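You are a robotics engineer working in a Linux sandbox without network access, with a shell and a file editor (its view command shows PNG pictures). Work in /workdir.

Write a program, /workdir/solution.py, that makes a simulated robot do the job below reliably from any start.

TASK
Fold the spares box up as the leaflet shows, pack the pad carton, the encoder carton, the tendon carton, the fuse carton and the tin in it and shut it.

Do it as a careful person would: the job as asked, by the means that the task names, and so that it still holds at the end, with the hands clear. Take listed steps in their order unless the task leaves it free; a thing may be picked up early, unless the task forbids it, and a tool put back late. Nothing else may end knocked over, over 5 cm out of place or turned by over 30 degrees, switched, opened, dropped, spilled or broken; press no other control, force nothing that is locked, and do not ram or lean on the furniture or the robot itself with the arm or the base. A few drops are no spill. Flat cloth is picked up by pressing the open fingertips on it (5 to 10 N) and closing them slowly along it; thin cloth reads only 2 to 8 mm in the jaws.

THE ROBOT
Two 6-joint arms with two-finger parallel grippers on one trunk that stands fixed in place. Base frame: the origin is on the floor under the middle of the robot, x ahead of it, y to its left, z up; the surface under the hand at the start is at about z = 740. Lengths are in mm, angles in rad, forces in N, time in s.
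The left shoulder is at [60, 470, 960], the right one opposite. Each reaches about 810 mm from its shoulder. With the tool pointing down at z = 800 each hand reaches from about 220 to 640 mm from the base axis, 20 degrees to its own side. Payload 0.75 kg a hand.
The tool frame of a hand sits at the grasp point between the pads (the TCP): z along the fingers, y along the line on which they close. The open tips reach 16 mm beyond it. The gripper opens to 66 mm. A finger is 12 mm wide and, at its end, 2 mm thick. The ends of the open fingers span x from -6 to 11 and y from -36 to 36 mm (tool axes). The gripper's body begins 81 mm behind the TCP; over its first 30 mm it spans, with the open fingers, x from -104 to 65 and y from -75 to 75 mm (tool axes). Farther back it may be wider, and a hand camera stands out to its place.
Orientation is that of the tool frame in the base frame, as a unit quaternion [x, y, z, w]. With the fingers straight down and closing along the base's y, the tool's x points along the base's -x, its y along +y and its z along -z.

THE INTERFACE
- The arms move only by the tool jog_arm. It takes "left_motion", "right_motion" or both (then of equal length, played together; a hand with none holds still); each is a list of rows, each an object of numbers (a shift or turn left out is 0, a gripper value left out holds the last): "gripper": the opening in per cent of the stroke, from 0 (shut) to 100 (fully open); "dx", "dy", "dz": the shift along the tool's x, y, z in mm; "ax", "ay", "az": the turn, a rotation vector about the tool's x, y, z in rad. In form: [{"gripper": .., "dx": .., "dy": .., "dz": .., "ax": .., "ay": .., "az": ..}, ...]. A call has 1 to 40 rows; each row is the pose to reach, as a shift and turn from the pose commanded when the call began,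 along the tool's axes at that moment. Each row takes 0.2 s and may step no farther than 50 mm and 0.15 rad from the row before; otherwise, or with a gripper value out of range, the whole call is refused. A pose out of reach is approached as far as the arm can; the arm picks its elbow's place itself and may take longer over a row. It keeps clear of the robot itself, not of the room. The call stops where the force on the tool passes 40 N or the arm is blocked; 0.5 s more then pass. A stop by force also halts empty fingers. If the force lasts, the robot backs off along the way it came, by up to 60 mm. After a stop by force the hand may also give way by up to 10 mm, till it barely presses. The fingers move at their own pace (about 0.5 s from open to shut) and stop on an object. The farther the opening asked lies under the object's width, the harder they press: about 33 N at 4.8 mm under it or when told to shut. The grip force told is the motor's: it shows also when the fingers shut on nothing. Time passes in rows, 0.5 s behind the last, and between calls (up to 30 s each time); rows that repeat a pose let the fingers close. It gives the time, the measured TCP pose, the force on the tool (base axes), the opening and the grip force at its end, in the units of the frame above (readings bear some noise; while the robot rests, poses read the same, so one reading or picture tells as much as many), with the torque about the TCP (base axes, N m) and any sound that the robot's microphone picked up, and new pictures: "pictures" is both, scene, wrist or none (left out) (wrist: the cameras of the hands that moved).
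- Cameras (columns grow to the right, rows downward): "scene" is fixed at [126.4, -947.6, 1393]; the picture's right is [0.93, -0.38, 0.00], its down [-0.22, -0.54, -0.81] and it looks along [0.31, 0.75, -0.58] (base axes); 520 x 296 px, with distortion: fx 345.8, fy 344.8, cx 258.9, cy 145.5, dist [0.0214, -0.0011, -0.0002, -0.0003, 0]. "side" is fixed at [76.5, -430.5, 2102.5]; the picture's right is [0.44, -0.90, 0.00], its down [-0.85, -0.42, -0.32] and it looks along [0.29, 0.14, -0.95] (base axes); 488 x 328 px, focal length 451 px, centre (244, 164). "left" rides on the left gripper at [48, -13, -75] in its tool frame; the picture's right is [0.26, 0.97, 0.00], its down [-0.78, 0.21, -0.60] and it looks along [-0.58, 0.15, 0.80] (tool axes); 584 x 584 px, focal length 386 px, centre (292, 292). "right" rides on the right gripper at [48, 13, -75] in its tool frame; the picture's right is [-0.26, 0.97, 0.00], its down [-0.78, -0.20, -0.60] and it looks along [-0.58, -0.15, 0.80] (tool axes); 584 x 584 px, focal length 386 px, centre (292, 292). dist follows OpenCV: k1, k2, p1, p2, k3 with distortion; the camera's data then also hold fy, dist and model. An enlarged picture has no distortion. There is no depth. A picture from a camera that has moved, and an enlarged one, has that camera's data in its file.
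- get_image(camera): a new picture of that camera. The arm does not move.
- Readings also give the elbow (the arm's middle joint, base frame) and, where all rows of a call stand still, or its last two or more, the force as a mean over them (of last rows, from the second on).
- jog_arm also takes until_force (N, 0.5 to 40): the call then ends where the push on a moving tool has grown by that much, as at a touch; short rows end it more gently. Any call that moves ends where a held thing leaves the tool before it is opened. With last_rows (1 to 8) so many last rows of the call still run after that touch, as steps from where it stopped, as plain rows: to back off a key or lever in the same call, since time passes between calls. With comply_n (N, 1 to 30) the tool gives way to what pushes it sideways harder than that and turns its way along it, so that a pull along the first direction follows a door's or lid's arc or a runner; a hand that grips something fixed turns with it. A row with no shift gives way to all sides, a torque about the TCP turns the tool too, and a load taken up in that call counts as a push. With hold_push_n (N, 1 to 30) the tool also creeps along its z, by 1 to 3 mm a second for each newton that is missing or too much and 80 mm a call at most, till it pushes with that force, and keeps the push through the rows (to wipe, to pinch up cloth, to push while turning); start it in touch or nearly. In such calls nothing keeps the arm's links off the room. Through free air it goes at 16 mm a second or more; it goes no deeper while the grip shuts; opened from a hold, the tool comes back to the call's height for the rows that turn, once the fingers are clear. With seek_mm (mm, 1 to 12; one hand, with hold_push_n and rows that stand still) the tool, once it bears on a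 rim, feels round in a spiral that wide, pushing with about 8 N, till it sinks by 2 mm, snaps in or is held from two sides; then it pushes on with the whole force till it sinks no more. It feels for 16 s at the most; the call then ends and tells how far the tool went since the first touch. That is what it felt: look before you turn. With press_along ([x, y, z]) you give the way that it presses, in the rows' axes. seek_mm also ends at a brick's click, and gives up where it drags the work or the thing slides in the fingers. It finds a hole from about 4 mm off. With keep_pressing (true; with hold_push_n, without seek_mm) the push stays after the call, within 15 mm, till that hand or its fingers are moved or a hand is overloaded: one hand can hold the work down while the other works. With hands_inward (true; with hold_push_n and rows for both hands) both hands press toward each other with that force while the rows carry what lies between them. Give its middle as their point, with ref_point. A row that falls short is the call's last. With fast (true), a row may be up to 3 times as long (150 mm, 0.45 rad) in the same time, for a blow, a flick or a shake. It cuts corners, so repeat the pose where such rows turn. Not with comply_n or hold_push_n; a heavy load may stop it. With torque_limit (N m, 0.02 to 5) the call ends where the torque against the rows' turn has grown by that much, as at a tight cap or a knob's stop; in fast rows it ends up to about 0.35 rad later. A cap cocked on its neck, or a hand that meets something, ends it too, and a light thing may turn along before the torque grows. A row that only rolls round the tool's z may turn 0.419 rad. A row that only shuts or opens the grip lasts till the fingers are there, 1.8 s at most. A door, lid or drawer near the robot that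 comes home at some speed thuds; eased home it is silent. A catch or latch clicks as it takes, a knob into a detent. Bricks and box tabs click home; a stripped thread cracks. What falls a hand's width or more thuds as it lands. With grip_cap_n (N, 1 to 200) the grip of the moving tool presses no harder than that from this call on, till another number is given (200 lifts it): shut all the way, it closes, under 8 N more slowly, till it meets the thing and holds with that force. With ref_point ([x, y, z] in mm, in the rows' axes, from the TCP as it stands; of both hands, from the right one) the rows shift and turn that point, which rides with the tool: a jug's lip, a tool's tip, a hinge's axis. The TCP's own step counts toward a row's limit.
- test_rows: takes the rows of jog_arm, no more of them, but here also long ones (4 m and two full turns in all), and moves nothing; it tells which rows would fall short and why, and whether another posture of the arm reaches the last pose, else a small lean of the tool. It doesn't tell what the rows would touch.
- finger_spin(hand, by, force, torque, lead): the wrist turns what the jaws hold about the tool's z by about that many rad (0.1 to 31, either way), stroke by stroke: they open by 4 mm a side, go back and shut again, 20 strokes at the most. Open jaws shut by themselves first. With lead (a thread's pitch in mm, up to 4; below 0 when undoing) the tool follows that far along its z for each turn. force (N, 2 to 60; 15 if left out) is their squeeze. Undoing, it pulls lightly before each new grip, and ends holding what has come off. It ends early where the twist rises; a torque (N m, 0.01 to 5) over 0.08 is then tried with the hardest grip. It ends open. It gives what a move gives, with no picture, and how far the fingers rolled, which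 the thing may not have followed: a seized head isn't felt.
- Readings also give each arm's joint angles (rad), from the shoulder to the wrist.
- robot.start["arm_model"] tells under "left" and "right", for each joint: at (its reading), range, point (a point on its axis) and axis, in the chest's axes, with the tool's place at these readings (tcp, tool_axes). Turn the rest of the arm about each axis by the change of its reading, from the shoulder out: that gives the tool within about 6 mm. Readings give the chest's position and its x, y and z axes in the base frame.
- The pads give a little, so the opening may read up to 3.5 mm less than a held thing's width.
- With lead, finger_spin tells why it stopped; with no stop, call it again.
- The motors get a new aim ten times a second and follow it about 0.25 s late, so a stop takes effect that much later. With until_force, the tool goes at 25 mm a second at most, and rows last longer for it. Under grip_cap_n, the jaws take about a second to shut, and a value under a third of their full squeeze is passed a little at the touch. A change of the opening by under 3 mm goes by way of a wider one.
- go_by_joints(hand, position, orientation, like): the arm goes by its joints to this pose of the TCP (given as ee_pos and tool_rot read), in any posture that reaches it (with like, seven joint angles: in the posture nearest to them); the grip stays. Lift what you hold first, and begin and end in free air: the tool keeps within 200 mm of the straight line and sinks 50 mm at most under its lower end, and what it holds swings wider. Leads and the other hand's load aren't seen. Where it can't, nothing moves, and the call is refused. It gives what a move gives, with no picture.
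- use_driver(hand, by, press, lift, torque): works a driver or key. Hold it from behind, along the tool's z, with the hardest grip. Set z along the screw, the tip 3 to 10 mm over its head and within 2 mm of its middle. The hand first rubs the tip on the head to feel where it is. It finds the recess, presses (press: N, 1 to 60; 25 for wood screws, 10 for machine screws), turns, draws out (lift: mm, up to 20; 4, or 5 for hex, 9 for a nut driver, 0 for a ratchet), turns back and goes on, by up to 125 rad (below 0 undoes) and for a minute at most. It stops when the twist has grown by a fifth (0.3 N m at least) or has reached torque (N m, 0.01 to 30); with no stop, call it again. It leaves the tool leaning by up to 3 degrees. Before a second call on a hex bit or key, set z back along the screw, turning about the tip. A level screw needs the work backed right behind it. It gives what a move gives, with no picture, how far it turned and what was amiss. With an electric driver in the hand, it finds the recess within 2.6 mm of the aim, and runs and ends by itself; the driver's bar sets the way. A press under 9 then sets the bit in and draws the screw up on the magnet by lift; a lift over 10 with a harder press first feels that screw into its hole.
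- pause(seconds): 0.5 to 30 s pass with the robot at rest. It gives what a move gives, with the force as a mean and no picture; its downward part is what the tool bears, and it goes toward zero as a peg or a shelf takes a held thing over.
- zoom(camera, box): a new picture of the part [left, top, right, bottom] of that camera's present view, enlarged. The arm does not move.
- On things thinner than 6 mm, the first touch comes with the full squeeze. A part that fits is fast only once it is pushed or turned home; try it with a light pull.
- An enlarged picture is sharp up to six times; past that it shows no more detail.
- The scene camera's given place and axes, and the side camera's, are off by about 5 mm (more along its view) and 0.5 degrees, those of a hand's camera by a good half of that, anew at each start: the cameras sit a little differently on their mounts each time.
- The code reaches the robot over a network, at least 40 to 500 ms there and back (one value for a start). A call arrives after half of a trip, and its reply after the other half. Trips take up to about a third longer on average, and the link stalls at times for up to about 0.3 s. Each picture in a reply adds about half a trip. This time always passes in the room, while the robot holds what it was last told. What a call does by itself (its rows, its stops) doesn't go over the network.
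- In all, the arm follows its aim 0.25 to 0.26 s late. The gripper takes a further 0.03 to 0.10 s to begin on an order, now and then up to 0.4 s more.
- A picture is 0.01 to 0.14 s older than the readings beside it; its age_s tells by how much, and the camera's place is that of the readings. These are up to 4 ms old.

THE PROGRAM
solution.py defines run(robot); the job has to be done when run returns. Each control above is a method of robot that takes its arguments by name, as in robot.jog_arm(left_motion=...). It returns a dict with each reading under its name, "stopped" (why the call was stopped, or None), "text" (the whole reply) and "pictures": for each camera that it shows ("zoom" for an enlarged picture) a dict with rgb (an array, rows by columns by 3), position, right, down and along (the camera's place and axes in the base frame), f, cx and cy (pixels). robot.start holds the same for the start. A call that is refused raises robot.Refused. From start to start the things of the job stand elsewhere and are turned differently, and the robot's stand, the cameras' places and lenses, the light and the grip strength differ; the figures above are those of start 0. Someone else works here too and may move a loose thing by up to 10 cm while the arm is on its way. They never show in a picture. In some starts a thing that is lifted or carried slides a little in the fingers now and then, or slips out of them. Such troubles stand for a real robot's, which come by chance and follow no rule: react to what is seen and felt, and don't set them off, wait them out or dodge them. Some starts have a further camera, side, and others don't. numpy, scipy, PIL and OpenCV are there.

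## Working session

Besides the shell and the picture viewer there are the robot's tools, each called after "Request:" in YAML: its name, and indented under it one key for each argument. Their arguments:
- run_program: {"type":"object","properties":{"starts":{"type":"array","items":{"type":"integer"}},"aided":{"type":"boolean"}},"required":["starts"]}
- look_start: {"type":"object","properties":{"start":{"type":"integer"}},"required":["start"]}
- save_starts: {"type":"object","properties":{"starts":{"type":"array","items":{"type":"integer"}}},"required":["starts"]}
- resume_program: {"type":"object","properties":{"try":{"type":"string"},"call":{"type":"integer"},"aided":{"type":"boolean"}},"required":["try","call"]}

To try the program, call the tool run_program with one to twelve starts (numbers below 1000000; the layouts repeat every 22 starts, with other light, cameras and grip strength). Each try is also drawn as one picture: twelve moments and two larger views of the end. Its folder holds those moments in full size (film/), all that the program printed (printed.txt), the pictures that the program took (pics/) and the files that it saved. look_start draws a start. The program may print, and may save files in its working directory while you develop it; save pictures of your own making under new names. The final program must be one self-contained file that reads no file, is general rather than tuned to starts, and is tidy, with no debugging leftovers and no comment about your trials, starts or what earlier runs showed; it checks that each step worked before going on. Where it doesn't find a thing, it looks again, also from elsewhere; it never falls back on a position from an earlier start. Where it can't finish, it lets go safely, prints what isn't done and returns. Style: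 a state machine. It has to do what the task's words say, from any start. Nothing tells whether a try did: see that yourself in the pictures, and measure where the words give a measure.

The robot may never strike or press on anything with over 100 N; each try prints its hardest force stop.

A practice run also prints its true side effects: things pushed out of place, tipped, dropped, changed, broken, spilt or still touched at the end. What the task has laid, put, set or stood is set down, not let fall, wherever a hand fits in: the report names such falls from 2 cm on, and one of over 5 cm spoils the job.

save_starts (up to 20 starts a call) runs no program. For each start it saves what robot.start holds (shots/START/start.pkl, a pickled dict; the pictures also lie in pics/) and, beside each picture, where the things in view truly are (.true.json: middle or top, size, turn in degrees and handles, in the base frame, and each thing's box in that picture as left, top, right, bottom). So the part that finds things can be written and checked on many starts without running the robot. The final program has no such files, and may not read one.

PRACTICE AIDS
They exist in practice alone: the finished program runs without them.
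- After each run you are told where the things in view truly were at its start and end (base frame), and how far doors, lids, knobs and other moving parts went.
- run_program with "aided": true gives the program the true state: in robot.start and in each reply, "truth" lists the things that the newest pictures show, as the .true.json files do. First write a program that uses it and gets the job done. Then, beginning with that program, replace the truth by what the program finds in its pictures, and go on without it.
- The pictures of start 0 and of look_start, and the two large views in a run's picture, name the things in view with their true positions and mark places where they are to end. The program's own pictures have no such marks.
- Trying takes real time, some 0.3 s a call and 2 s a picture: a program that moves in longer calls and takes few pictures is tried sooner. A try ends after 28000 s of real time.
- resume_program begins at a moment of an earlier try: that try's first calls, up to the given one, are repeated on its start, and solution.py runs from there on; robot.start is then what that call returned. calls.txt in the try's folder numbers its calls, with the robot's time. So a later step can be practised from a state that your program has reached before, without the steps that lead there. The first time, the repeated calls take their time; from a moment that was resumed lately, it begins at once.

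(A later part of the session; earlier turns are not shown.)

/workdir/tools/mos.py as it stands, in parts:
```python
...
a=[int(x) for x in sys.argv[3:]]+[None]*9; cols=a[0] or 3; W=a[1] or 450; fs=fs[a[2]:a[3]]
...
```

```bash
cd /workdir && cat src/e_rig.py src/z_dev.py ex/lib1.py ex/p8.py b build.py
```

```text
# ---------------------------------------------------------------- hands and eyes together

HULL = np.array([(0, 35, 0), (0, -35, 0), (0, 75, -97), (0, -75, -97), (-108, 25, -97), (-108, -25, -97),
                 (65, 35, -80), (65, -35, -80), (65, 0, -130), (-108, 0, -140)], float)   # the hand's corners


class Rig(Hands):
    """The hands, with their cameras and what these have told of the box."""

    def __init__(self, robot):
        super().__init__(robot)
        self.world = World()

    def other(self, arm):
        return self.left if arm is self.right else self.right

    def view(self, arm=None):
        """A new picture from a hand's camera, or from the scene's."""
        camera = arm.name if arm else "scene"
        view = View(self.call("get_image", camera=camera)["pictures"][camera], arm)
        self.world.aim(view)
        return view

    def observe(self, views):
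        result = self.world.observe(views)
        for arm in (self.left, self.right):
            zero = self.world.x[World.ZERO[arm.name]].copy()
            arm.goal, arm.zero = arm.goal + zero - arm.zero, zero
        return result

    def travel(self, goals, opening=None, **options):
        """Sweeps arms by their joints to {arm: joints}."""
        self.play({arm: [(step, arm.opening if opening is None else opening, np.zeros(6)) for step in arm.sweep(arm.goal, q)]
                   for arm, q in goals.items()}, **options)

    def rest(self, arm):
        """The joints at which an arm waits, high up on its own side."""
        side = np.sign(arm.shoulder[1])
        return arm.ik(hand_pose((330, 400 * side, 960), -Z, Y))

    def aloft(self, arm, q):
        """Whether the hand is well clear of the table's things, the leaflet and the other arm there."""
        x, y, z = (carry(arm.fk(q), HULL) - Z * TABLE).T
        return bool(np.all((z > 60) & (z > -y - 380) & (x < 560 + z / 4) & (x > 170) & (x + z > 340)
                           & (y * np.sign(arm.shoulder[1]) > -230)))

    def calibrate(self, arm, count):
        """Looks at the flat blank from those places that tell most about the arm's zeros."""
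        world, rng, choices = self.world, np.random.default_rng(0), []
        model = View(self.robot.start["pictures"][arm.name], Arm(self.robot.start, arm.name))
        model.arm = arm
        edges = carry(world.box, np.concatenate([samples[0] for samples in SAMPLES.values()]))
        for _ in range(4000):
            along = unit(vec(*rng.uniform(-1, 1, 2), -1))
            axes = hand_pose((0, 0, 0), along, rot(Z * rng.uniform(-np.pi, np.pi)) @ Y)
            camera = axes @ model.mount
            sight = camera[:3, :3] @ unit(vec(0, -0.25, 1))
            q = arm.ik(shifted(axes, rng.choice(edges) - sight * rng.uniform(170, 300) - camera[:3, 3]), 0.2)
            if q is None or sight[2] > -0.55 or abs(q[3]) > 1.2 or abs(q[5]) > 2.3 or not self.aloft(arm, q):
                continue
            model.motors = q - arm.zero
            world.aim(model)
            flat, panels, pixels, normals, _ = world.outline(model)
            seen = pixels[:, 1] < model.picture["cy"]
            jacobian = world.jacobian(model, world.placed(flat, panels), normals, panels)[seen]
            choices.append((q, jacobian.T @ np.linalg.solve(
                4 * np.eye(seen.sum()) + (jacobian[:, World.SHAKE] * SHAKE ** 2) @ jacobian[:, World.SHAKE].T,
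                jacobian)))
            if len(choices) == 70:
                break
        kept = slice(0, World.SHAKE.start)
        known, chosen = np.linalg.inv(world.cov[kept, kept]), []
        while choices and len(chosen) < count:
            q, gain = choices.pop(np.argmax([np.linalg.slogdet(known + gain[kept, kept])[1] for _, gain in choices]))
            known += gain[kept, kept]
            chosen.append(q)
        while chosen:
            q = chosen.pop(np.argmin([np.abs((q - arm.goal) / JOINT_STEP).max() for q in chosen]))
            self.fly(arm, q)
            self.observe([self.view(arm)])

    def fly(self, arm, q, opening=None):
        """Sweeps to the joints q, lifting the hand on the way where it would come too low."""
        for lift in (0, 40, 80, 120):
            path = arm.sweep(arm.goal, q)
            path = [step - np.sin(np.pi * (i + 1) / len(path)) * vec(0, lift / 400, 0, 0, 0, 0)
                    for i, step in enumerate(path)]
            if all(self.aloft(arm, step) for step in path[1:-1]):
                break
        self.play({arm: [(step, arm.opening if opening is None else opening, np.zeros(6)) for step in path]})


# ---------------------------------------------------------------- DEV ONLY
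import pickle, base64, zlib, traceback, time as _time
np.set_printoptions(suppress=True, linewidth=200, precision=1)

def say(*a):
    with open('say.txt', 'a') as f: print(*a, file=f)

class Spy:
    def __init__(s, robot, n0=0):
        s._r = robot; s.start = robot.start; s.Refused = robot.Refused; s.n = n0; s.log = []; s.truth = {}; s.rig = None
        s.note(robot.start)
    def note(s, r):
        s.fresh = {t['name'].replace('spares box ', ''): t for t in r.get('truth') or []}
        s.truth.update(s.fresh)
    def __getattr__(s, name):
        f = getattr(s._r, name)
        def g(**kw):
            r = f(**kw); s.n += 1; s.note(r)
            st = {a.name: dict(goal=a.goal.copy(), zero=a.zero.copy(), told=a.told, drive=a.drive.copy(), bias=a.bias.copy()) for a in (s.rig.left, s.rig.right)} if s.rig else None
            s.log.append((s.n, name, {k: (len(v) if k.endswith('motion') else v) for k, v in kw.items()}, r, st, s.rig.world.x.copy() if s.rig else None))
            if r.get('stopped'): say('  STOP', s.n, r['stopped'])
            return r
        return g

def freeze(rig):
    import copy
    d = {k: v for k, v in rig.__dict__.items() if k not in ('robot', 'reply', 'left', 'right', 'world')}
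    return copy.deepcopy(dict(n=rig.robot.n, own=d, left=rig.left.__dict__, right=rig.right.__dict__, world=rig.world.__dict__, start=rig.robot.start0))

def snap(rig, label):
    pickle.dump(freeze(rig), open(f'snap_{rig.robot.n:03d}_{label}.pkl', 'wb')); say(f'== snap {rig.robot.n} {label} t={rig.reply.get("time_s")}')

def make(robot, cls):
    st = pickle.loads(zlib.decompress(base64.b64decode(SNAP))) if SNAP else None
    spy = Spy(robot, st['n'] if st else 0)
    if st:
        now = spy.start; spy.start = st['start']
    spy.start0 = {k: v for k, v in spy.start.items() if k not in ('truth', 'text')}
    spy.start0['pictures'] = {k: dict(p, rgb=np.zeros_like(p['rgb'])) for k, p in spy.start['pictures'].items()}
    rig = cls(spy); spy.rig = rig
    if st:
        rig.__dict__.update(st['own']); rig.left.__dict__.update(st['left']); rig.right.__dict__.update(st['right']); rig.world.__dict__.update(st['world'])
        rig.reply = now
        for a in (rig.left, rig.right): a.read(now)
    return rig

def truebox(rig):
    b = rig.robot.truth['spares box']; return vec(b['centre'][0], b['centre'][1], wrap(np.radians(b['yaw'] + 180)))

def angles(rig, look=True):
    if look: rig.call('get_image', camera='scene')
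    f = rig.robot.fresh; b = f.get('spares box', {})
    return ' '.join(f"{k}={t['now']}" for k, t in f.items() if 'now' in t and abs(t['now']) > 0.5) + f" | box {b.get('centre')} {b.get('yaw')} tilt {b.get('tilt')}"

def where(rig, arm):
    B = np.linalg.inv(rig.world.box); p = B @ arm.pose; a = B @ arm.aimed
    return f"{rig.robot.n} {arm.name[0]} at {p[:3, 3]} aim {a[:3, 3]} rot {np.degrees(rotvec(p[:3, :3] @ a[:3, :3].T))} w={arm.width} F={rig.reply.get(arm.name + '_contact_force')}"

def run(robot):
    rig = make(robot, globals().get('Job', Rig))
    try: experiment(rig)
    except Exception: say('\n'.join(l for l in traceback.format_exc().split('\n') if '~~' not in l and '^^' not in l)[-700:])
    finally:
        snap(rig, 'end')
        pickle.dump(rig.robot.log, open('log.pkl', 'wb'))

def finger(B, point, along, across, opening, side=1):
    """hand pose such that the finger on the `side` of `across` has its tip (inner edge) at point; box frame"""
    h = hand_pose(vec(*point), along, across)
    return B @ shifted(h, -h[:3, 1] * side * opening / 2)

def pick(arm, T, near=None):
    """T or T rolled by 180"""
    c = [(t, arm.ik(t)) for t in (T, T @ turn(Z, np.pi))]
    c = [(t, q) for t, q in c if q is not None]
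    return min(c, key=lambda c: abs(c[1][5]))[0]

def zoom(g, arm, point, k=4):
    """zoom of the hand camera about a base-frame point"""
    v = View(g.robot.start['pictures'][arm.name], None); a0 = Arm(g.robot.start, arm.name)
    m = g.world.x[World.MOUNT[arm.name]]
    v.frame = arm.pose @ np.linalg.inv(a0.pose) @ v.given @ pose(m[:3], rot(m[3:]))
    h = 292 / k; x, y = np.clip(v.project(point), h, 584 - h)
    g.call('zoom', camera=arm.name, box=[float(x - h), float(y - h), float(x + h), float(y + h)])


def tell(g, arm, tag=''):
    B = np.linalg.inv(g.world.box); p = B @ arm.pose; a = B @ arm.aimed; r = g.reply
    say(f"{g.robot.n} {tag} at {p[:3, 3]} d {(p - a)[:3, 3]} r {np.degrees(rotvec(p[:3, :3] @ a[:3, :3].T))} w={arm.width} g={r.get(arm.name + '_grasp_force')} F={np.linalg.norm(r.get(arm.name + '_contact_force', 0)):.0f} |", angles(g, False))

def begin(g):
    st=g.robot.start; L,R,w=g.left,g.right,g.world
    vs=[View(st['pictures']['scene']),View(st['pictures']['right'],R),View(st['pictures']['left'],L)]
    w.x[:3],sc=find_blank(vs)
    for v in vs: g.observe([v])
    g.travel({L:g.rest(L)}); g.calibrate(R,7); g.fly(R,g.rest(R)); g.calibrate(L,6); g.fly(L,g.rest(L))
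    say((w.x[:3]-truebox(g))*[1,1,57],np.degrees(L.zero),np.degrees(R.zero)); snap(g,'cal')

def look(g,arm,tag=''):
    s=where(g,arm); v=g.view(arm); say(tag,s,'\n     ',angles(g,False)); return v

def crease(g,name,station):
    """frame on the table under the crease: y = way out, z up"""
    _,point,way,_=PANELS[name]; along=np.cross(way,Z)
    return g.world.box@pose(point*(1,1,0)+np.abs(along)*station,np.column_stack([along,way,Z]))

def hand(C,y,z,lean,roll,finger=0.0):
    """lean>0: body leans inward (-y); finger: the point given is this far inward of the middle"""
    h=hand_pose((0,y,z),vec(0,sind(lean),-cosd(lean)),Y)
    return C@shifted(h,h[:3,1]*finger)@turn(Z,roll)


TN={('side',1):'left side',('side',-1):'right side','inner':'inner wall','rim':'wall top','front':'front wall','back':'back wall','lid':'lid','flap':'lid flap',('wing',1):'left lid wing',('wing',-1):'right lid wing',
    ('ear',1,1):'left front ear',('ear',-1,1):'right front ear',('ear',1,-1):'left back ear',('ear',-1,-1):'right back ear'}
def now(g,name): return g.robot.truth.get(TN[name],{}).get('now',0)
def sync(g):
    """dev: take the creases from truth"""
    for n in CREASES: g.world.expect(n,now(g,n),0.3)

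def pinch(g,arm,name,W,station,roll,phi,top,a=11,F=15,cap=12,final=None,bias=2,hold=0):
    C=crease(g,name,station); w=g.world
    def S(t,o,cmd=None,f=F,z=0,b=0):
        return (hand(C,-a,2.5+z+2*max(0,sind(t)),t,roll,o/2),o if cmd is None else cmd,-Z*f-C[:3,1]*b,carry(C,(0,-a,2.5)))
    reach=a+W*cosd(phi)+0.087*W*sind(phi); op=min(66,reach+4); t0=-3.2 if phi<4 else 0
    g.fly(arm,arm.solve(S(0,op,z=75)[0]),op); w.loosen(3); sync(g); g.observe([g.view(arm)]); C=crease(g,name,station)
    g.move(arm,[S(t0,op,z=10)[0]]); g.settle(arm,1.5,2)
    g.follow(arm,[S(t0,op,z=z,f=f) for z,f in ((6,0),(3,0),(1,0),(0,F/3),(0,F*2/3))])
    g.follow(arm,[S(t0,o,op-9) for o in (op-2,op-4,op-4)],grip_cap_n=cap); tell(g,arm,'shut')
    e=arm.width; a=e/2-(np.linalg.inv(C)@arm.pose)[1,3]; h=max(0,W*sind(phi)-2)
    def width(t):
        f=np.linspace(0,150,151); E=np.c_[a+W*cosd(f),W*sind(f)]; ww=np.sqrt(np.maximum((E**2).sum(1)-h*h,1)); th=np.degrees(np.arctan2(E[:,1],E[:,0])-np.arctan2(h,ww))
        return np.interp(t,th,ww)
    ts=np.r_[t0+np.cumsum([0.5,0.5,0.7,1,1.5,2]),np.arange(t0+9,top,3.),top]
    low=width(top)-width(0)+e-6
    for part in np.array_split(ts,2):
        g.follow(arm,[S(t,width(t)-width(0)+e,low,b=bias) for t in part]); tell(g,arm,'%.0f'%part[-1])
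    if final is not None:
        g.follow(arm,[S(top,o) for o in np.r_[np.arange(arm.width-4,final+3,-4),final,final]]); tell(g,arm,'final')
    if hold: g.call('pause',seconds=hold); tell(g,arm,'held')
    o=arm.width; o2=min(66,o+(8 if phi<20 else 25))
    g.follow(arm,[S(top,o,o+4,f=F/2),S(top,o,o+4,f=F/6,z=1),S(top,o+4,o+4,f=0,z=3),S(top,o2,z=8,f=0),S(top*0.8,o2,z=20,f=0)])
    g.move(arm,[S(top/2,66,z=55)[0],S(0,66,z=75)[0]],opening=66,grip_cap_n=200); tell(g,arm,'up')
    return now(g,name)

def stand(g,arm,name,W,station,roll,phi,top,hold=0):
    """grasp a partly raised panel, letting it stand up in the jaws, and fold it over to top"""
    w=g.world; C=crease(g,name,station); h=W*sind(phi)-2; edge=W*cosd(phi)+1.25*sind(phi)
    over=lambda z: hand(C,edge+6,z,0,roll,-33)
    g.fly(arm,arm.solve(over(80)),66); w.loosen(3); sync(g); g.observe([g.view(arm)]); C=crease(g,name,station)
    g.move(arm,[over(14)]); g.move(arm,[over(4)],speed=30)
    steps=[]
    for f in np.r_[phi,phi,np.arange(phi+2,50,4),55,62,70,80,90]:
        o=h/np.tan(np.radians(min(f,89.9)))+2.5/sind(f)-0.087*h*(f<80); zt=W*sind(f)-h+2.5; yb=W*cosd(f)+1.25
        steps.append((hand(C,yb,zt,0,roll,-max(o,2.5)/2),o if f<80 else 0))
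    k=len(steps)//2
    g.follow(arm,steps[:k],grip_cap_n=200); g.follow(arm,steps[k:]+steps[-1:]); tell(g,arm,'raised')
    r=W-h; H=lambda f,z=0: hand(C,r*cosd(f),1.25+r*sind(f)+z,f-90,roll)
    for t in np.linspace(90,top,3)[1:]:
        g.move(arm,[H(f) for f in np.linspace(t-(top-90)/2,t,5)],free=False,spin=0.35)
    for k in range(int(np.ceil(hold/30))): g.call('pause',seconds=min(hold,30))
    tell(g,arm,'held')
    g.move(arm,[H(f) for f in np.linspace(top,85,8)],free=False,spin=0.5)
    g.grip(arm,55); g.move(arm,[shifted(H(90),Z*55)]); tell(g,arm,'free')
    return now(g,name)

def relook(g,arm,d=8):
    g.world.loosen(d); v=g.view(arm); sync(g); m=g.observe([v]); say('   look',m,(g.world.x[:3]-truebox(g))*[1,1,57])

def shift(g,arm,name,roll,target,station=0):
    w=g.world; C=crease(g,name,station); phi=now(g,name); y=45*cosd(phi)
    g.fly(arm,arm.solve(hand(C,y,85,0,roll)),50); relook(g,arm); C=crease(g,name,station)
    g.move(arm,[hand(C,y,14,0,roll)],speed=70); g.follow(arm,[(hand(C,y*k,14,0,roll),o) for k,o in ((1,30),(.7,15),(.3,0),(0,0),(0,0))]); tell(g,arm,'got')
    w.x[:3]=target; C=crease(g,name,station); g.move(arm,[hand(C,0,15,0,roll)],speed=60,spin=0.2); g.settle(arm,2,2); tell(g,arm,'moved')
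    g.grip(arm,55); g.move(arm,[hand(C,0,85,0,roll)]); relook(g,arm)

def ear(g,arm,s,e,top,r=36,z=22):
    w=g.world; name=('ear',s,e); phi=now(g,('side',s))
    def H(f,z,out=0,roll=0,pitch=0):
        T=hand_pose((81.4*s+out*s,(83.2+r)*e,z),vec(0,-e*sind(pitch),-cosd(pitch)),X)@turn(Z,roll)
        return w.box@turn(Z,np.radians(f)*s*e,vec(81.4*s,83.2*e,0))@T
    best=None
    for pitch in (0,-12,-20):
        for roll in (0,np.pi):
            qs=[arm.ik(H(f,z,0,roll,pitch)) for f in np.linspace(0,top,8)]+[arm.ik(H(0,85,8,roll,pitch))]
            if all(q is not None for q in qs) and np.abs(np.diff(np.array(qs[:8])[:,5])).max()<1:
                c=np.abs(np.array(qs)[:,5]).max()+abs(pitch)
                if best is None or c<best[0]: best=(c,roll,pitch)
    _,roll,pitch=best; out=40*cosd(phi); K=lambda f,z,o=0: H(f,z,o,roll,pitch)
    g.fly(arm,arm.solve(K(0,85,out)),45); relook(g,arm)
    g.move(arm,[K(0,z,out)],speed=70); g.follow(arm,[(K(0,z,out*k),o) for k,o in ((1,30),(.7,15),(.3,0),(0,0),(0,0))]); tell(g,arm,f'got {roll:.0f} {pitch}')
    for a,b in ((0,top/2),(top/2,top)):
        g.move(arm,[K(f,z) for f in np.linspace(a,b,8)],speed=50,spin=0.6,free=False); tell(g,arm,'%.0f'%b)
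    g.call('pause',seconds=3); g.move(arm,[K(f,z) for f in np.linspace(top,0.6*top,5)],speed=50,spin=0.6,free=False)
    g.grip(arm,25); g.move(arm,[K(0.6*top,90)]); tell(g,arm,'free')

def wall(g,arm,n,W,station,roll,a=11,top=135):
    phi=now(g,n)
    for k in range(4):
        if phi>18: break
        phi=pinch(g,arm,n,W,station,roll,phi,44,a=a,F=15 if phi<4 else 11,cap=12 if phi<4 else 10,hold=3)
    return stand(g,arm,n,W,station,roll,phi,top,hold=3)
def experiment(g):
    L,R,w=g.left,g.right,g.world
    g.call('get_image',camera='right'); R.told=None; R.goal=R.joints
    shift(g,R,('side',-1),0,(380,-150,0)); snap(g,'shifted')
    wall(g,R,('side',1),51.1,0,np.pi); snap(g,'sides')
    for s,e in ((-1,-1),(1,-1),(-1,1),(1,1)):
        ear(g,R,s,e,140); snap(g,'ear')
#!/bin/bash
# ./b ex/p.py [run call]
cd /workdir; cat ex/lib1.py $1 > /tmp/ex.py
if [ -n "$2" ]; then ./build.py /tmp/ex.py $(ls runs/$2*/snap_$(printf %03d $3)_*.pkl | head -1); else ./build.py /tmp/ex.py; fi
#!/usr/bin/env python3
"""build.py [experiment.py [snapshot.pkl]] -> solution.py"""
import sys,glob,base64,zlib
s=''.join(open(f).read().rstrip('\n')+'\n\n\n' for f in sorted(glob.glob('/workdir/src/[a-y]_*.py')))
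if len(sys.argv)>1:
    s+=open('/workdir/src/z_dev.py').read()+open(sys.argv[1]).read()
    s+='\nSNAP = '+(repr(base64.b64encode(zlib.compress(open(sys.argv[2],'rb').read()))) if len(sys.argv)>2 else 'None')+'\n'
open('/workdir/solution.py','w').write(s.rstrip('\n')+'\n'); compile(s,'s','exec'); print(len(s.splitlines()),'lines')
```

```bash
cd /workdir && ls . out runs | head -120; cat runs/029_start14/say.txt; ls runs/029_start14 runs/029_start14/film runs/029_start14/pics; cat tools/mos.py
```

```text
.:
b
build.py
ex
old
out
pics
runs
shots
solution.py
src
start0
tools

out:
a.png
b.png
cal.pkl
mosaic.png
scenes.png
sides.png

runs:
003_start0
004_start1
005_start1
006_start11
006_start4
007_start4
008_start19
008_start4
009_start4
010_start4
011_start4
012_start4
013_start4
014_start19
015_start19
016_start19
017_start19
018_start14
019_start14
020_start1
020_start14
020_start19
021_start14
022_start14
023_start14
024_start14
025_start14
026_start14
027_start14
028_start14
029_start14
   look (np.int64(84), np.int64(93)) [ 3.4  1.9 -0.4]
112 got at [-80.2   0.3  13.5] d [ 1.2  0.3 -0.5] r [ 0.2 -0.2 -0.3] w=2.1 g=30.8 F=8 | right side=89.7 left side=1.2 | box [423.0, -134.0, 742.0] -178.0 tilt 0
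114 moved at [-80.3   0.   14.7] d [ 1.1  0.  -0.3] r [ 0.1  0.  -0.1] w=2.1 g=30.4 F=9 | right side=89.4 left side=1.1 | box [378.0, -150.0, 743.0] -180.0 tilt 1
   look (np.int64(92), np.int64(102)) [ 3.5  0.4 -0.1]
== snap 117 shifted t=None
124 shut at [105.7  -0.7   2.5] d [ 4.4 -0.7  1.8] r [ 0.2 -1.   0.1] w=59.2 g=8.1 F=29 | left side=1.1 right side=73.2 | box [380.0, -150.0, 741.0] -180.0 tilt 0
125 15 at [104.   -0.9  10.7] d [-0.6 -0.9  0.2] r [-0.2  0.6  0.2] w=55.8 g=8.7 F=31 | left side=19.8 right side=73.2 | box [380.0, -150.0, 741.0] -180.0 tilt 0
126 44 at [95.2 -2.  21.5] d [-1.7 -2.  -2.4] r [0.  0.4 0.2] w=48.9 g=0.2 F=24 | left side=19.6 right side=73.0 | box [379.0, -151.0, 741.0] 180.0 tilt 0
127 held at [94.9 -2.  21.5] d [-2.  -2.  -2.4] r [-0.   0.4  0.3] w=48.8 g=0.1 F=23 | left side=19.6 right side=73.0 | box [379.0, -151.0, 741.0] 180.0 tilt 0
129 up at [109.5   0.4  78.2] d [0.3 0.4 0.7] r [ 0.3 -0.1  0.2] w=66.1 g=0.0 F=16 | left side=19.6 right side=73.0 | box [378.0, -151.0, 741.0] 180.0 tilt 0
135 raised at [82.5 -1.9 37.7] d [ 1.1 -1.9 -0.7] r [0.1 0.1 0.3] w=5.2 g=18.4 F=18 | left side=72.1 right side=72.6 | box [367.0, -155.0, 741.0] -179.0 tilt 0
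138 held at [55.  -0.1 28.4] d [-0.9 -0.1  1.7] r [-0.  -0.   0.3] w=2.0 g=30.8 F=8 | left side=134.7 right side=72.5 | box [378.0, -151.0, 741.0] 180.0 tilt 0
141 free at [80.4  0.9 90.6] d [-1.   0.9 -1.6] r [-0.2  0.3  0.1] w=54.9 g=0.1 F=17 | left side=76.7 left back ear=-0.6 right side=72.5 | box [380.0, -151.0, 741.0] -179.0 tilt 0
== snap 141 sides t=252.9
   look (np.int64(82), np.int64(85)) [ 3.1  1.2 -0.3]
145 got 0 0 at [ -81.  -120.    21.8] d [ 0.4 -0.8 -0.2] r [ 0.1 -0.1  0.3] w=2.1 g=30.8 F=8 | right back ear=1.7 back wall=1.6 right side=90.0 left back ear=-0.6 left lid wing=0.7 left side=76.3 | box [381.0, -150.0, 745.0] 180.0 tilt 2
146 70 at [-45.8 -96.4  21.6] d [ 1.8 -0.9 -0.4] r [ 0.1 -0.1  0. ] w=2.1 g=30.9 F=8 | right back ear=37.1 back wall=1.8 right side=90.7 left back ear=-0.6 left side=76.3 left lid wing=0.7 | box [319.0, -120.0, 745.0] -146.0 tilt 2
147 140 at [-56.7 -56.5  20.7] d [ 1.6 -0.9 -1.3] r [-0.1  0.2 -0.2] w=2.1 g=30.8 F=5 | right back ear=106.4 right side=92.0 left back ear=-0.6 left side=76.2 right front ear=4.1 | box [318.0, -125.0, 742.0] -146.0 tilt 0
151 free at [-43.4 -85.3  91.9] d [2.2 1.7 1.9] r [ 0.2 -0.2  0.1] w=24.8 g=0.0 F=7 | right back ear=55.1 right side=76.1 left back ear=-0.6 left side=76.2 left lid wing=0.7 right front ear=1.7 | box [324.0, -124.0, 742.0] -150.0 tilt 0
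== snap 151 ear t=278.8
   look (np.int64(3), np.int64(127)) [ 53.3 -17.  -28.6]
155 got 3 0 at [  82.1 -120.8   20.8] d [ 0.7 -1.6 -1.2] r [-0.1  0.2  0.1] w=0.0 g=24.1 F=15 | left lid wing=0.7 left back ear=-0.6 right back ear=55.1 left side=76.2 right side=75.8 | box [324.0, -124.0, 742.0] -150.0 tilt 0
156 70 at [ 47.7 -94.6  22.8] d [0.1 0.9 0.8] r [ 0.4 -0.2  0.4] w=0.0 g=23.9 F=5 | left lid wing=0.7 right back ear=55.1 left side=76.2 right side=75.7 | box [324.0, -124.0, 742.0] -150.0 tilt 0
157 140 at [ 58.7 -54.8  21.7] d [ 0.4  0.8 -0.3] r [ 0.2 -0.1  0.4] w=0.0 g=23.8 F=13 | left lid wing=0.7 left side=76.2 right back ear=55.1 right side=75.6 | box [324.0, -124.0, 742.0] -150.0 tilt 0
161 free at [ 45.5 -86.3  91.9] d [-0.1  0.7  1.9] r [ 0.3 -0.1  0.3] w=24.9 g=0.1 F=7 | right back ear=55.1 left lid wing=0.7 left side=76.2 right side=75.4 | box [324.0, -124.0, 741.0] -150.0 tilt 0
== snap 161 ear t=302.4
   look (np.int64(1), np.int64(45)) [ 53.4 -20.  -28.2]
165 got 3 0 at [-80.8 119.8  22.5] d [0.6 0.6 0.5] r [-0.1  0.1  0.3] w=0.0 g=24.0 F=13 | right front ear=1.7 left side=76.2 right side=75.2 right back ear=55.1 | box [324.0, -124.0, 741.0] -150.0 tilt 0
166 70 at [-47.4  93.2  19.2] d [ 0.2 -2.3 -2.8] r [-0.2 -0.   0.1] w=0.0 g=23.4 F=18 | left side=76.2 right front ear=1.7 right side=75.0 | box [324.0, -124.0, 741.0] -150.0 tilt 0
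167 140 at [-57.6  53.1  21.7] d [ 0.6 -2.6 -0.3] r [ 0.1 -0.3  0.1] w=0.0 g=24.2 F=16 | left side=76.2 right side=75.0 right front ear=1.7 right back ear=55.1 | box [324.0, -124.0, 741.0] -150.0 tilt 0
171 free at [-45.2  90.2  90.1] d [0.4 3.2 0.1] r [0.5 0.2 0.1] w=24.8 g=0.1 F=7 | left side=76.2 right side=74.8 right front ear=1.7 right back ear=55.1 | box [324.0, -124.0, 741.0] -150.0 tilt 0
== snap 171 ear t=325.4
   look (np.int64(1), np.int64(89)) [ 46.9 -20.2 -28.1]
175 got 0 -12 at [ 80.2 118.3  19.5] d [-1.2 -0.9 -2.5] r [0.1 0.2 0.2] w=0.0 g=24.2 F=23 | left side=76.2 right side=74.7 right back ear=55.0 | box [324.0, -124.0, 741.0] -150.0 tilt 0
176 70 at [51.  95.4 22.9] d [ 3.4 -0.2  0.9] r [ 0.3 -0.6  0.1] w=0.0 g=24.3 F=10 | left side=76.2 right side=74.7 right back ear=55.0 | box [324.0, -124.0, 741.0] -150.0 tilt 0
177 140 at [58.7 55.4 20.1] d [ 0.5 -0.3 -1.9] r [0.1 0.1 0. ] w=0.0 g=24.5 F=6 | left side=76.2 right back ear=55.0 right side=74.7 left lid wing=0.6 | box [324.0, -124.0, 741.0] -150.0 tilt 0
181 free at [46.7 86.  88.6] d [ 1.1 -1.  -1.4] r [ 0.1 -0.2  0.1] w=25.0 g=0.0 F=8 | left side=76.6 right side=74.5 right back ear=55.0 | box [322.0, -131.0, 742.0] -152.0 tilt 0
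== snap 181 ear t=348.4
== snap 181 end t=348.4
runs/029_start14:
calls.txt
film
film.png
log.pkl
pics
printed.txt
say.txt
snap_117_shifted.pkl
snap_141_sides.pkl
snap_151_ear.pkl
snap_161_ear.pkl
snap_171_ear.pkl
snap_181_ear.pkl
snap_181_end.pkl
solution.py

runs/029_start14/film:
00_138s.png
01_147s.png
02_184s.png
03_194s.png
04_204s.png
05_229s.png
06_242s.png
07_273s.png
08_290s.png
09_306s.png
10_343s.png
11_348s.png

runs/029_start14/pics:
140_right.json
140_right.png
143_right.json
143_right.png
151_right.json
151_right.png
153_right.json
153_right.png
167_right.json
167_right.png
181_right.json
181_right.png
192_right.json
192_right.png
204_right.json
204_right.png
215_right.json
215_right.png
import sys,glob,cv2,numpy as np
# mos.py run pattern [cols] [width] [first] [last] [crop x0 y0 x1 y1]
run=glob.glob(f'/workdir/runs/{sys.argv[1]}*')[0]; fs=sorted(glob.glob(f'{run}/{sys.argv[2]}'))
a=[int(x) for x in sys.argv[3:]]+[None]*9; cols=a[0] or 3; W=a[1] or 450; fs=fs[a[2]:a[3]]
ims=[]
for f in fs:
    im=cv2.imread(f)
    if a[4] is not None: im=im[a[5]:a[7],a[4]:a[6]]
    im=cv2.resize(im,(W,int(W*im.shape[0]/im.shape[1])),interpolation=cv2.INTER_AREA if im.shape[1]>W else cv2.INTER_CUBIC); cv2.putText(im,f.split('/')[-1][:-4],(3,14),0,0.45,(0,255,255),1); ims.append(im)
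H=max(i.shape[0] for i in ims); ims=[np.pad(i,((0,H-i.shape[0]),(0,0),(0,0))) for i in ims]
while len(ims)%cols: ims.append(ims[0]*0)
cv2.imwrite('/workdir/out/a.png',np.vstack([np.hstack(ims[i:i+cols]) for i in range(0,len(ims),cols)]))
```

View /workdir/start0/pics/000_scene.png

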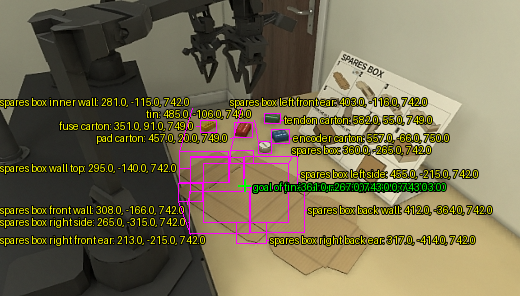

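```bash
cd /workdir && ls pics old runs/003_start0/pics runs/004_start1/pics | head -60; cat shots/14/pics/000_scene.true.json | python3 -c "
import json,sys
d=json.load(sys.stdin)
for t in (d if isinstance(d,list) else d.get('things',d)): print(t)
" | cut -c1-400
```

```text
old:
dev0.py
e1.py
e2.py
e3.py
e4.py

pics:

runs/003_start0/pics:
000_left.json
000_left.png
000_right.json
000_right.png
000_scene.json
000_scene.png
000_side.json
000_side.png
001_zoom.json
001_zoom.png
002_zoom.json
002_zoom.png
003_zoom.json
003_zoom.png
004_zoom.json
004_zoom.png
005_zoom.json
005_zoom.png
006_zoom.json
006_zoom.png
007_zoom.json
007_zoom.png
008_zoom.json
008_zoom.png
009_zoom.json
009_zoom.png
010_zoom.json
010_zoom.png
011_zoom.json
011_zoom.png
012_zoom.json
012_zoom.png
013_zoom.json
013_zoom.png
014_zoom.json
014_zoom.png

runs/004_start1/pics:
000_left.json
000_left.png
000_right.json
000_right.png
000_scene.json
000_scene.png
000_side.json
000_side.png
003_right.json
003_right.png
004_right.json
004_right.png
{'name': 'spares box', 'centre': [352.0, -164.0, 741.0], 'size': [163.0, 173.0, 3.0], 'yaw': -176.0, 'tilt': 0, 'foot_top_z': [740.0, 743.0], 'box': [220, 150, 294, 204]}
{'name': 'pad carton', 'centre': [352.0, 107.0, 749.0], 'size': [62.0, 40.0, 19.0], 'yaw': 105.0, 'tilt': 0, 'foot_top_z': [740.0, 759.0], 'box': [211, 123, 227, 137]}
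{'name': 'spares box inside', 'top': [352.0, -166.0, 743.0], 'size': [136.0, 136.0], 'yaw': -176.0}
{'name': 'encoder carton', 'centre': [333.0, 206.0, 750.0], 'size': [48.0, 42.0, 20.0], 'yaw': 29.0, 'tilt': 0, 'foot_top_z': [740.0, 760.0]}
{'name': 'tendon carton', 'centre': [562.0, 183.0, 749.0], 'size': [55.0, 36.0, 18.0], 'yaw': -138.0, 'tilt': 0, 'foot_top_z': [740.0, 758.0], 'box': [248, 100, 260, 110]}
{'name': 'fuse carton', 'centre': [433.0, 133.0, 749.0], 'size': [50.0, 28.0, 18.0], 'yaw': 119.0, 'tilt': 0, 'foot_top_z': [740.0, 758.0], 'box': [225, 115, 240, 125]}
{'name': 'tin', 'centre': [636.0, 120.0, 749.0], 'size': [43.0, 43.0, 18.0], 'yaw': 178.0, 'tilt': 0, 'foot_top_z': [740.0, 758.0], 'box': [272, 102, 283, 111]}
{'name': 'spares box right side', 'centre': [245.0, -172.0, 741.0], 'moves': 'turns', 'axis': [-0.08, 1.0, 0.0], 'pivot': [271.0, -170.0, 741.0], 'now': -0.0, 'shut_open': [90.0, 0.0], 'box': [214, 171, 251, 212]}
{'name': 'spares box front wall', 'centre': [343.0, -52.0, 741.0], 'moves': 'turns', 'axis': [1.0, 0.08, 0.0], 'pivot': [345.0, -77.0, 741.0], 'now': -0.0, 'shut_open': [90.0, 0.0], 'box': [214, 143, 260, 170]}
{'name': 'spares box right front ear', 'centre': [237.0, -60.0, 741.0], 'handles': [[239.0, -37.0, 741.0]], 'moves': 'turns', 'axis': [1.0, 0.08, 0.0], 'pivot': [238.0, -89.0, 741.0], 'now': -0.0, 'shut_open': [90.0, 0.0], 'box': [214, 166, 219, 173]}
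{'name': 'spares box wall top', 'centre': [341.0, -23.0, 741.0], 'moves': 'turns', 'axis': [1.0, 0.08, 0.0], 'pivot': [341.0, -27.0, 741.0], 'now': -0.0, 'shut_open': [90.0, 0.0], 'box': [213, 142, 250, 160]}
{'name': 'spares box back wall', 'centre': [361.0, -276.0, 741.0], 'moves': 'turns', 'axis': [-1.0, -0.08, 0.0], 'pivot': [359.0, -250.0, 741.0], 'now': -0.0, 'shut_open': [90.0, 0.0], 'box': [252, 178, 307, 215]}
{'name': 'spares box left side', 'centre': [459.0, -155.0, 741.0], 'moves': 'turns', 'axis': [0.08, -1.0, 0.0], 'pivot': [433.0, -157.0, 741.0], 'now': -0.0, 'shut_open': [90.0, 0.0], 'box': [261, 145, 306, 178]}
{'name': 'spares box inner wall', 'centre': [339.0, 5.0, 741.0], 'handles': [[337.0, 22.0, 741.0]], 'moves': 'turns', 'axis': [1.0, 0.08, 0.0], 'pivot': [341.0, -20.0, 741.0], 'now': -0.0, 'shut_open': [90.0, 0.0], 'box': [213, 136, 249, 159]}
{'name': 'spares box right back ear', 'centre': [254.0, -284.0, 741.0], 'handles': [[260.0, -305.0, 741.0]], 'moves': 'turns', 'axis': [-1.0, -0.08, 0.0], 'pivot': [251.0, -255.0, 741.0], 'now': 0.0, 'shut_open': [90.0, 0.0], 'box': [237, 204, 263, 223]}
{'name': 'spares box left front ear', 'centre': [450.0, -43.0, 741.0], 'handles': [[438.0, -21.0, 741.0]], 'moves': 'turns', 'axis': [1.0, 0.08, 0.0], 'pivot': [453.0, -72.0, 741.0], 'now': -0.0, 'shut_open': [90.0, 0.0], 'box': [252, 138, 272, 150]}
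```

View /workdir/runs/029_start14/film.png

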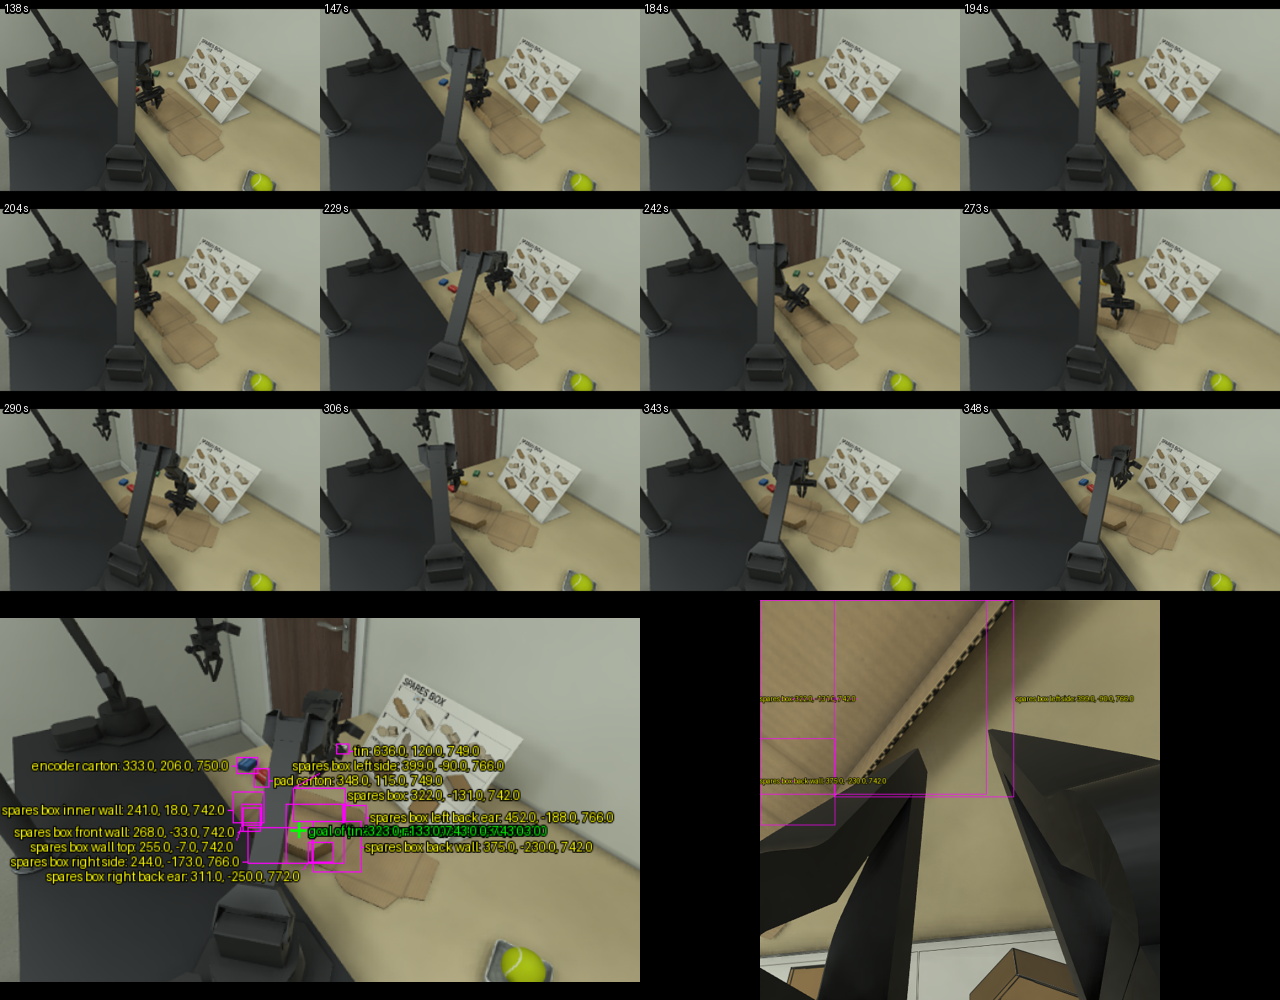

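```bash
cd /workdir && python3 tools/mos.py 003 'pics/00[1-9]_zoom.png' 3 480 && python3 -c "
from PIL import Image; print(Image.open('out/a.png').size)"
```

```text
(1440, 1440)
```

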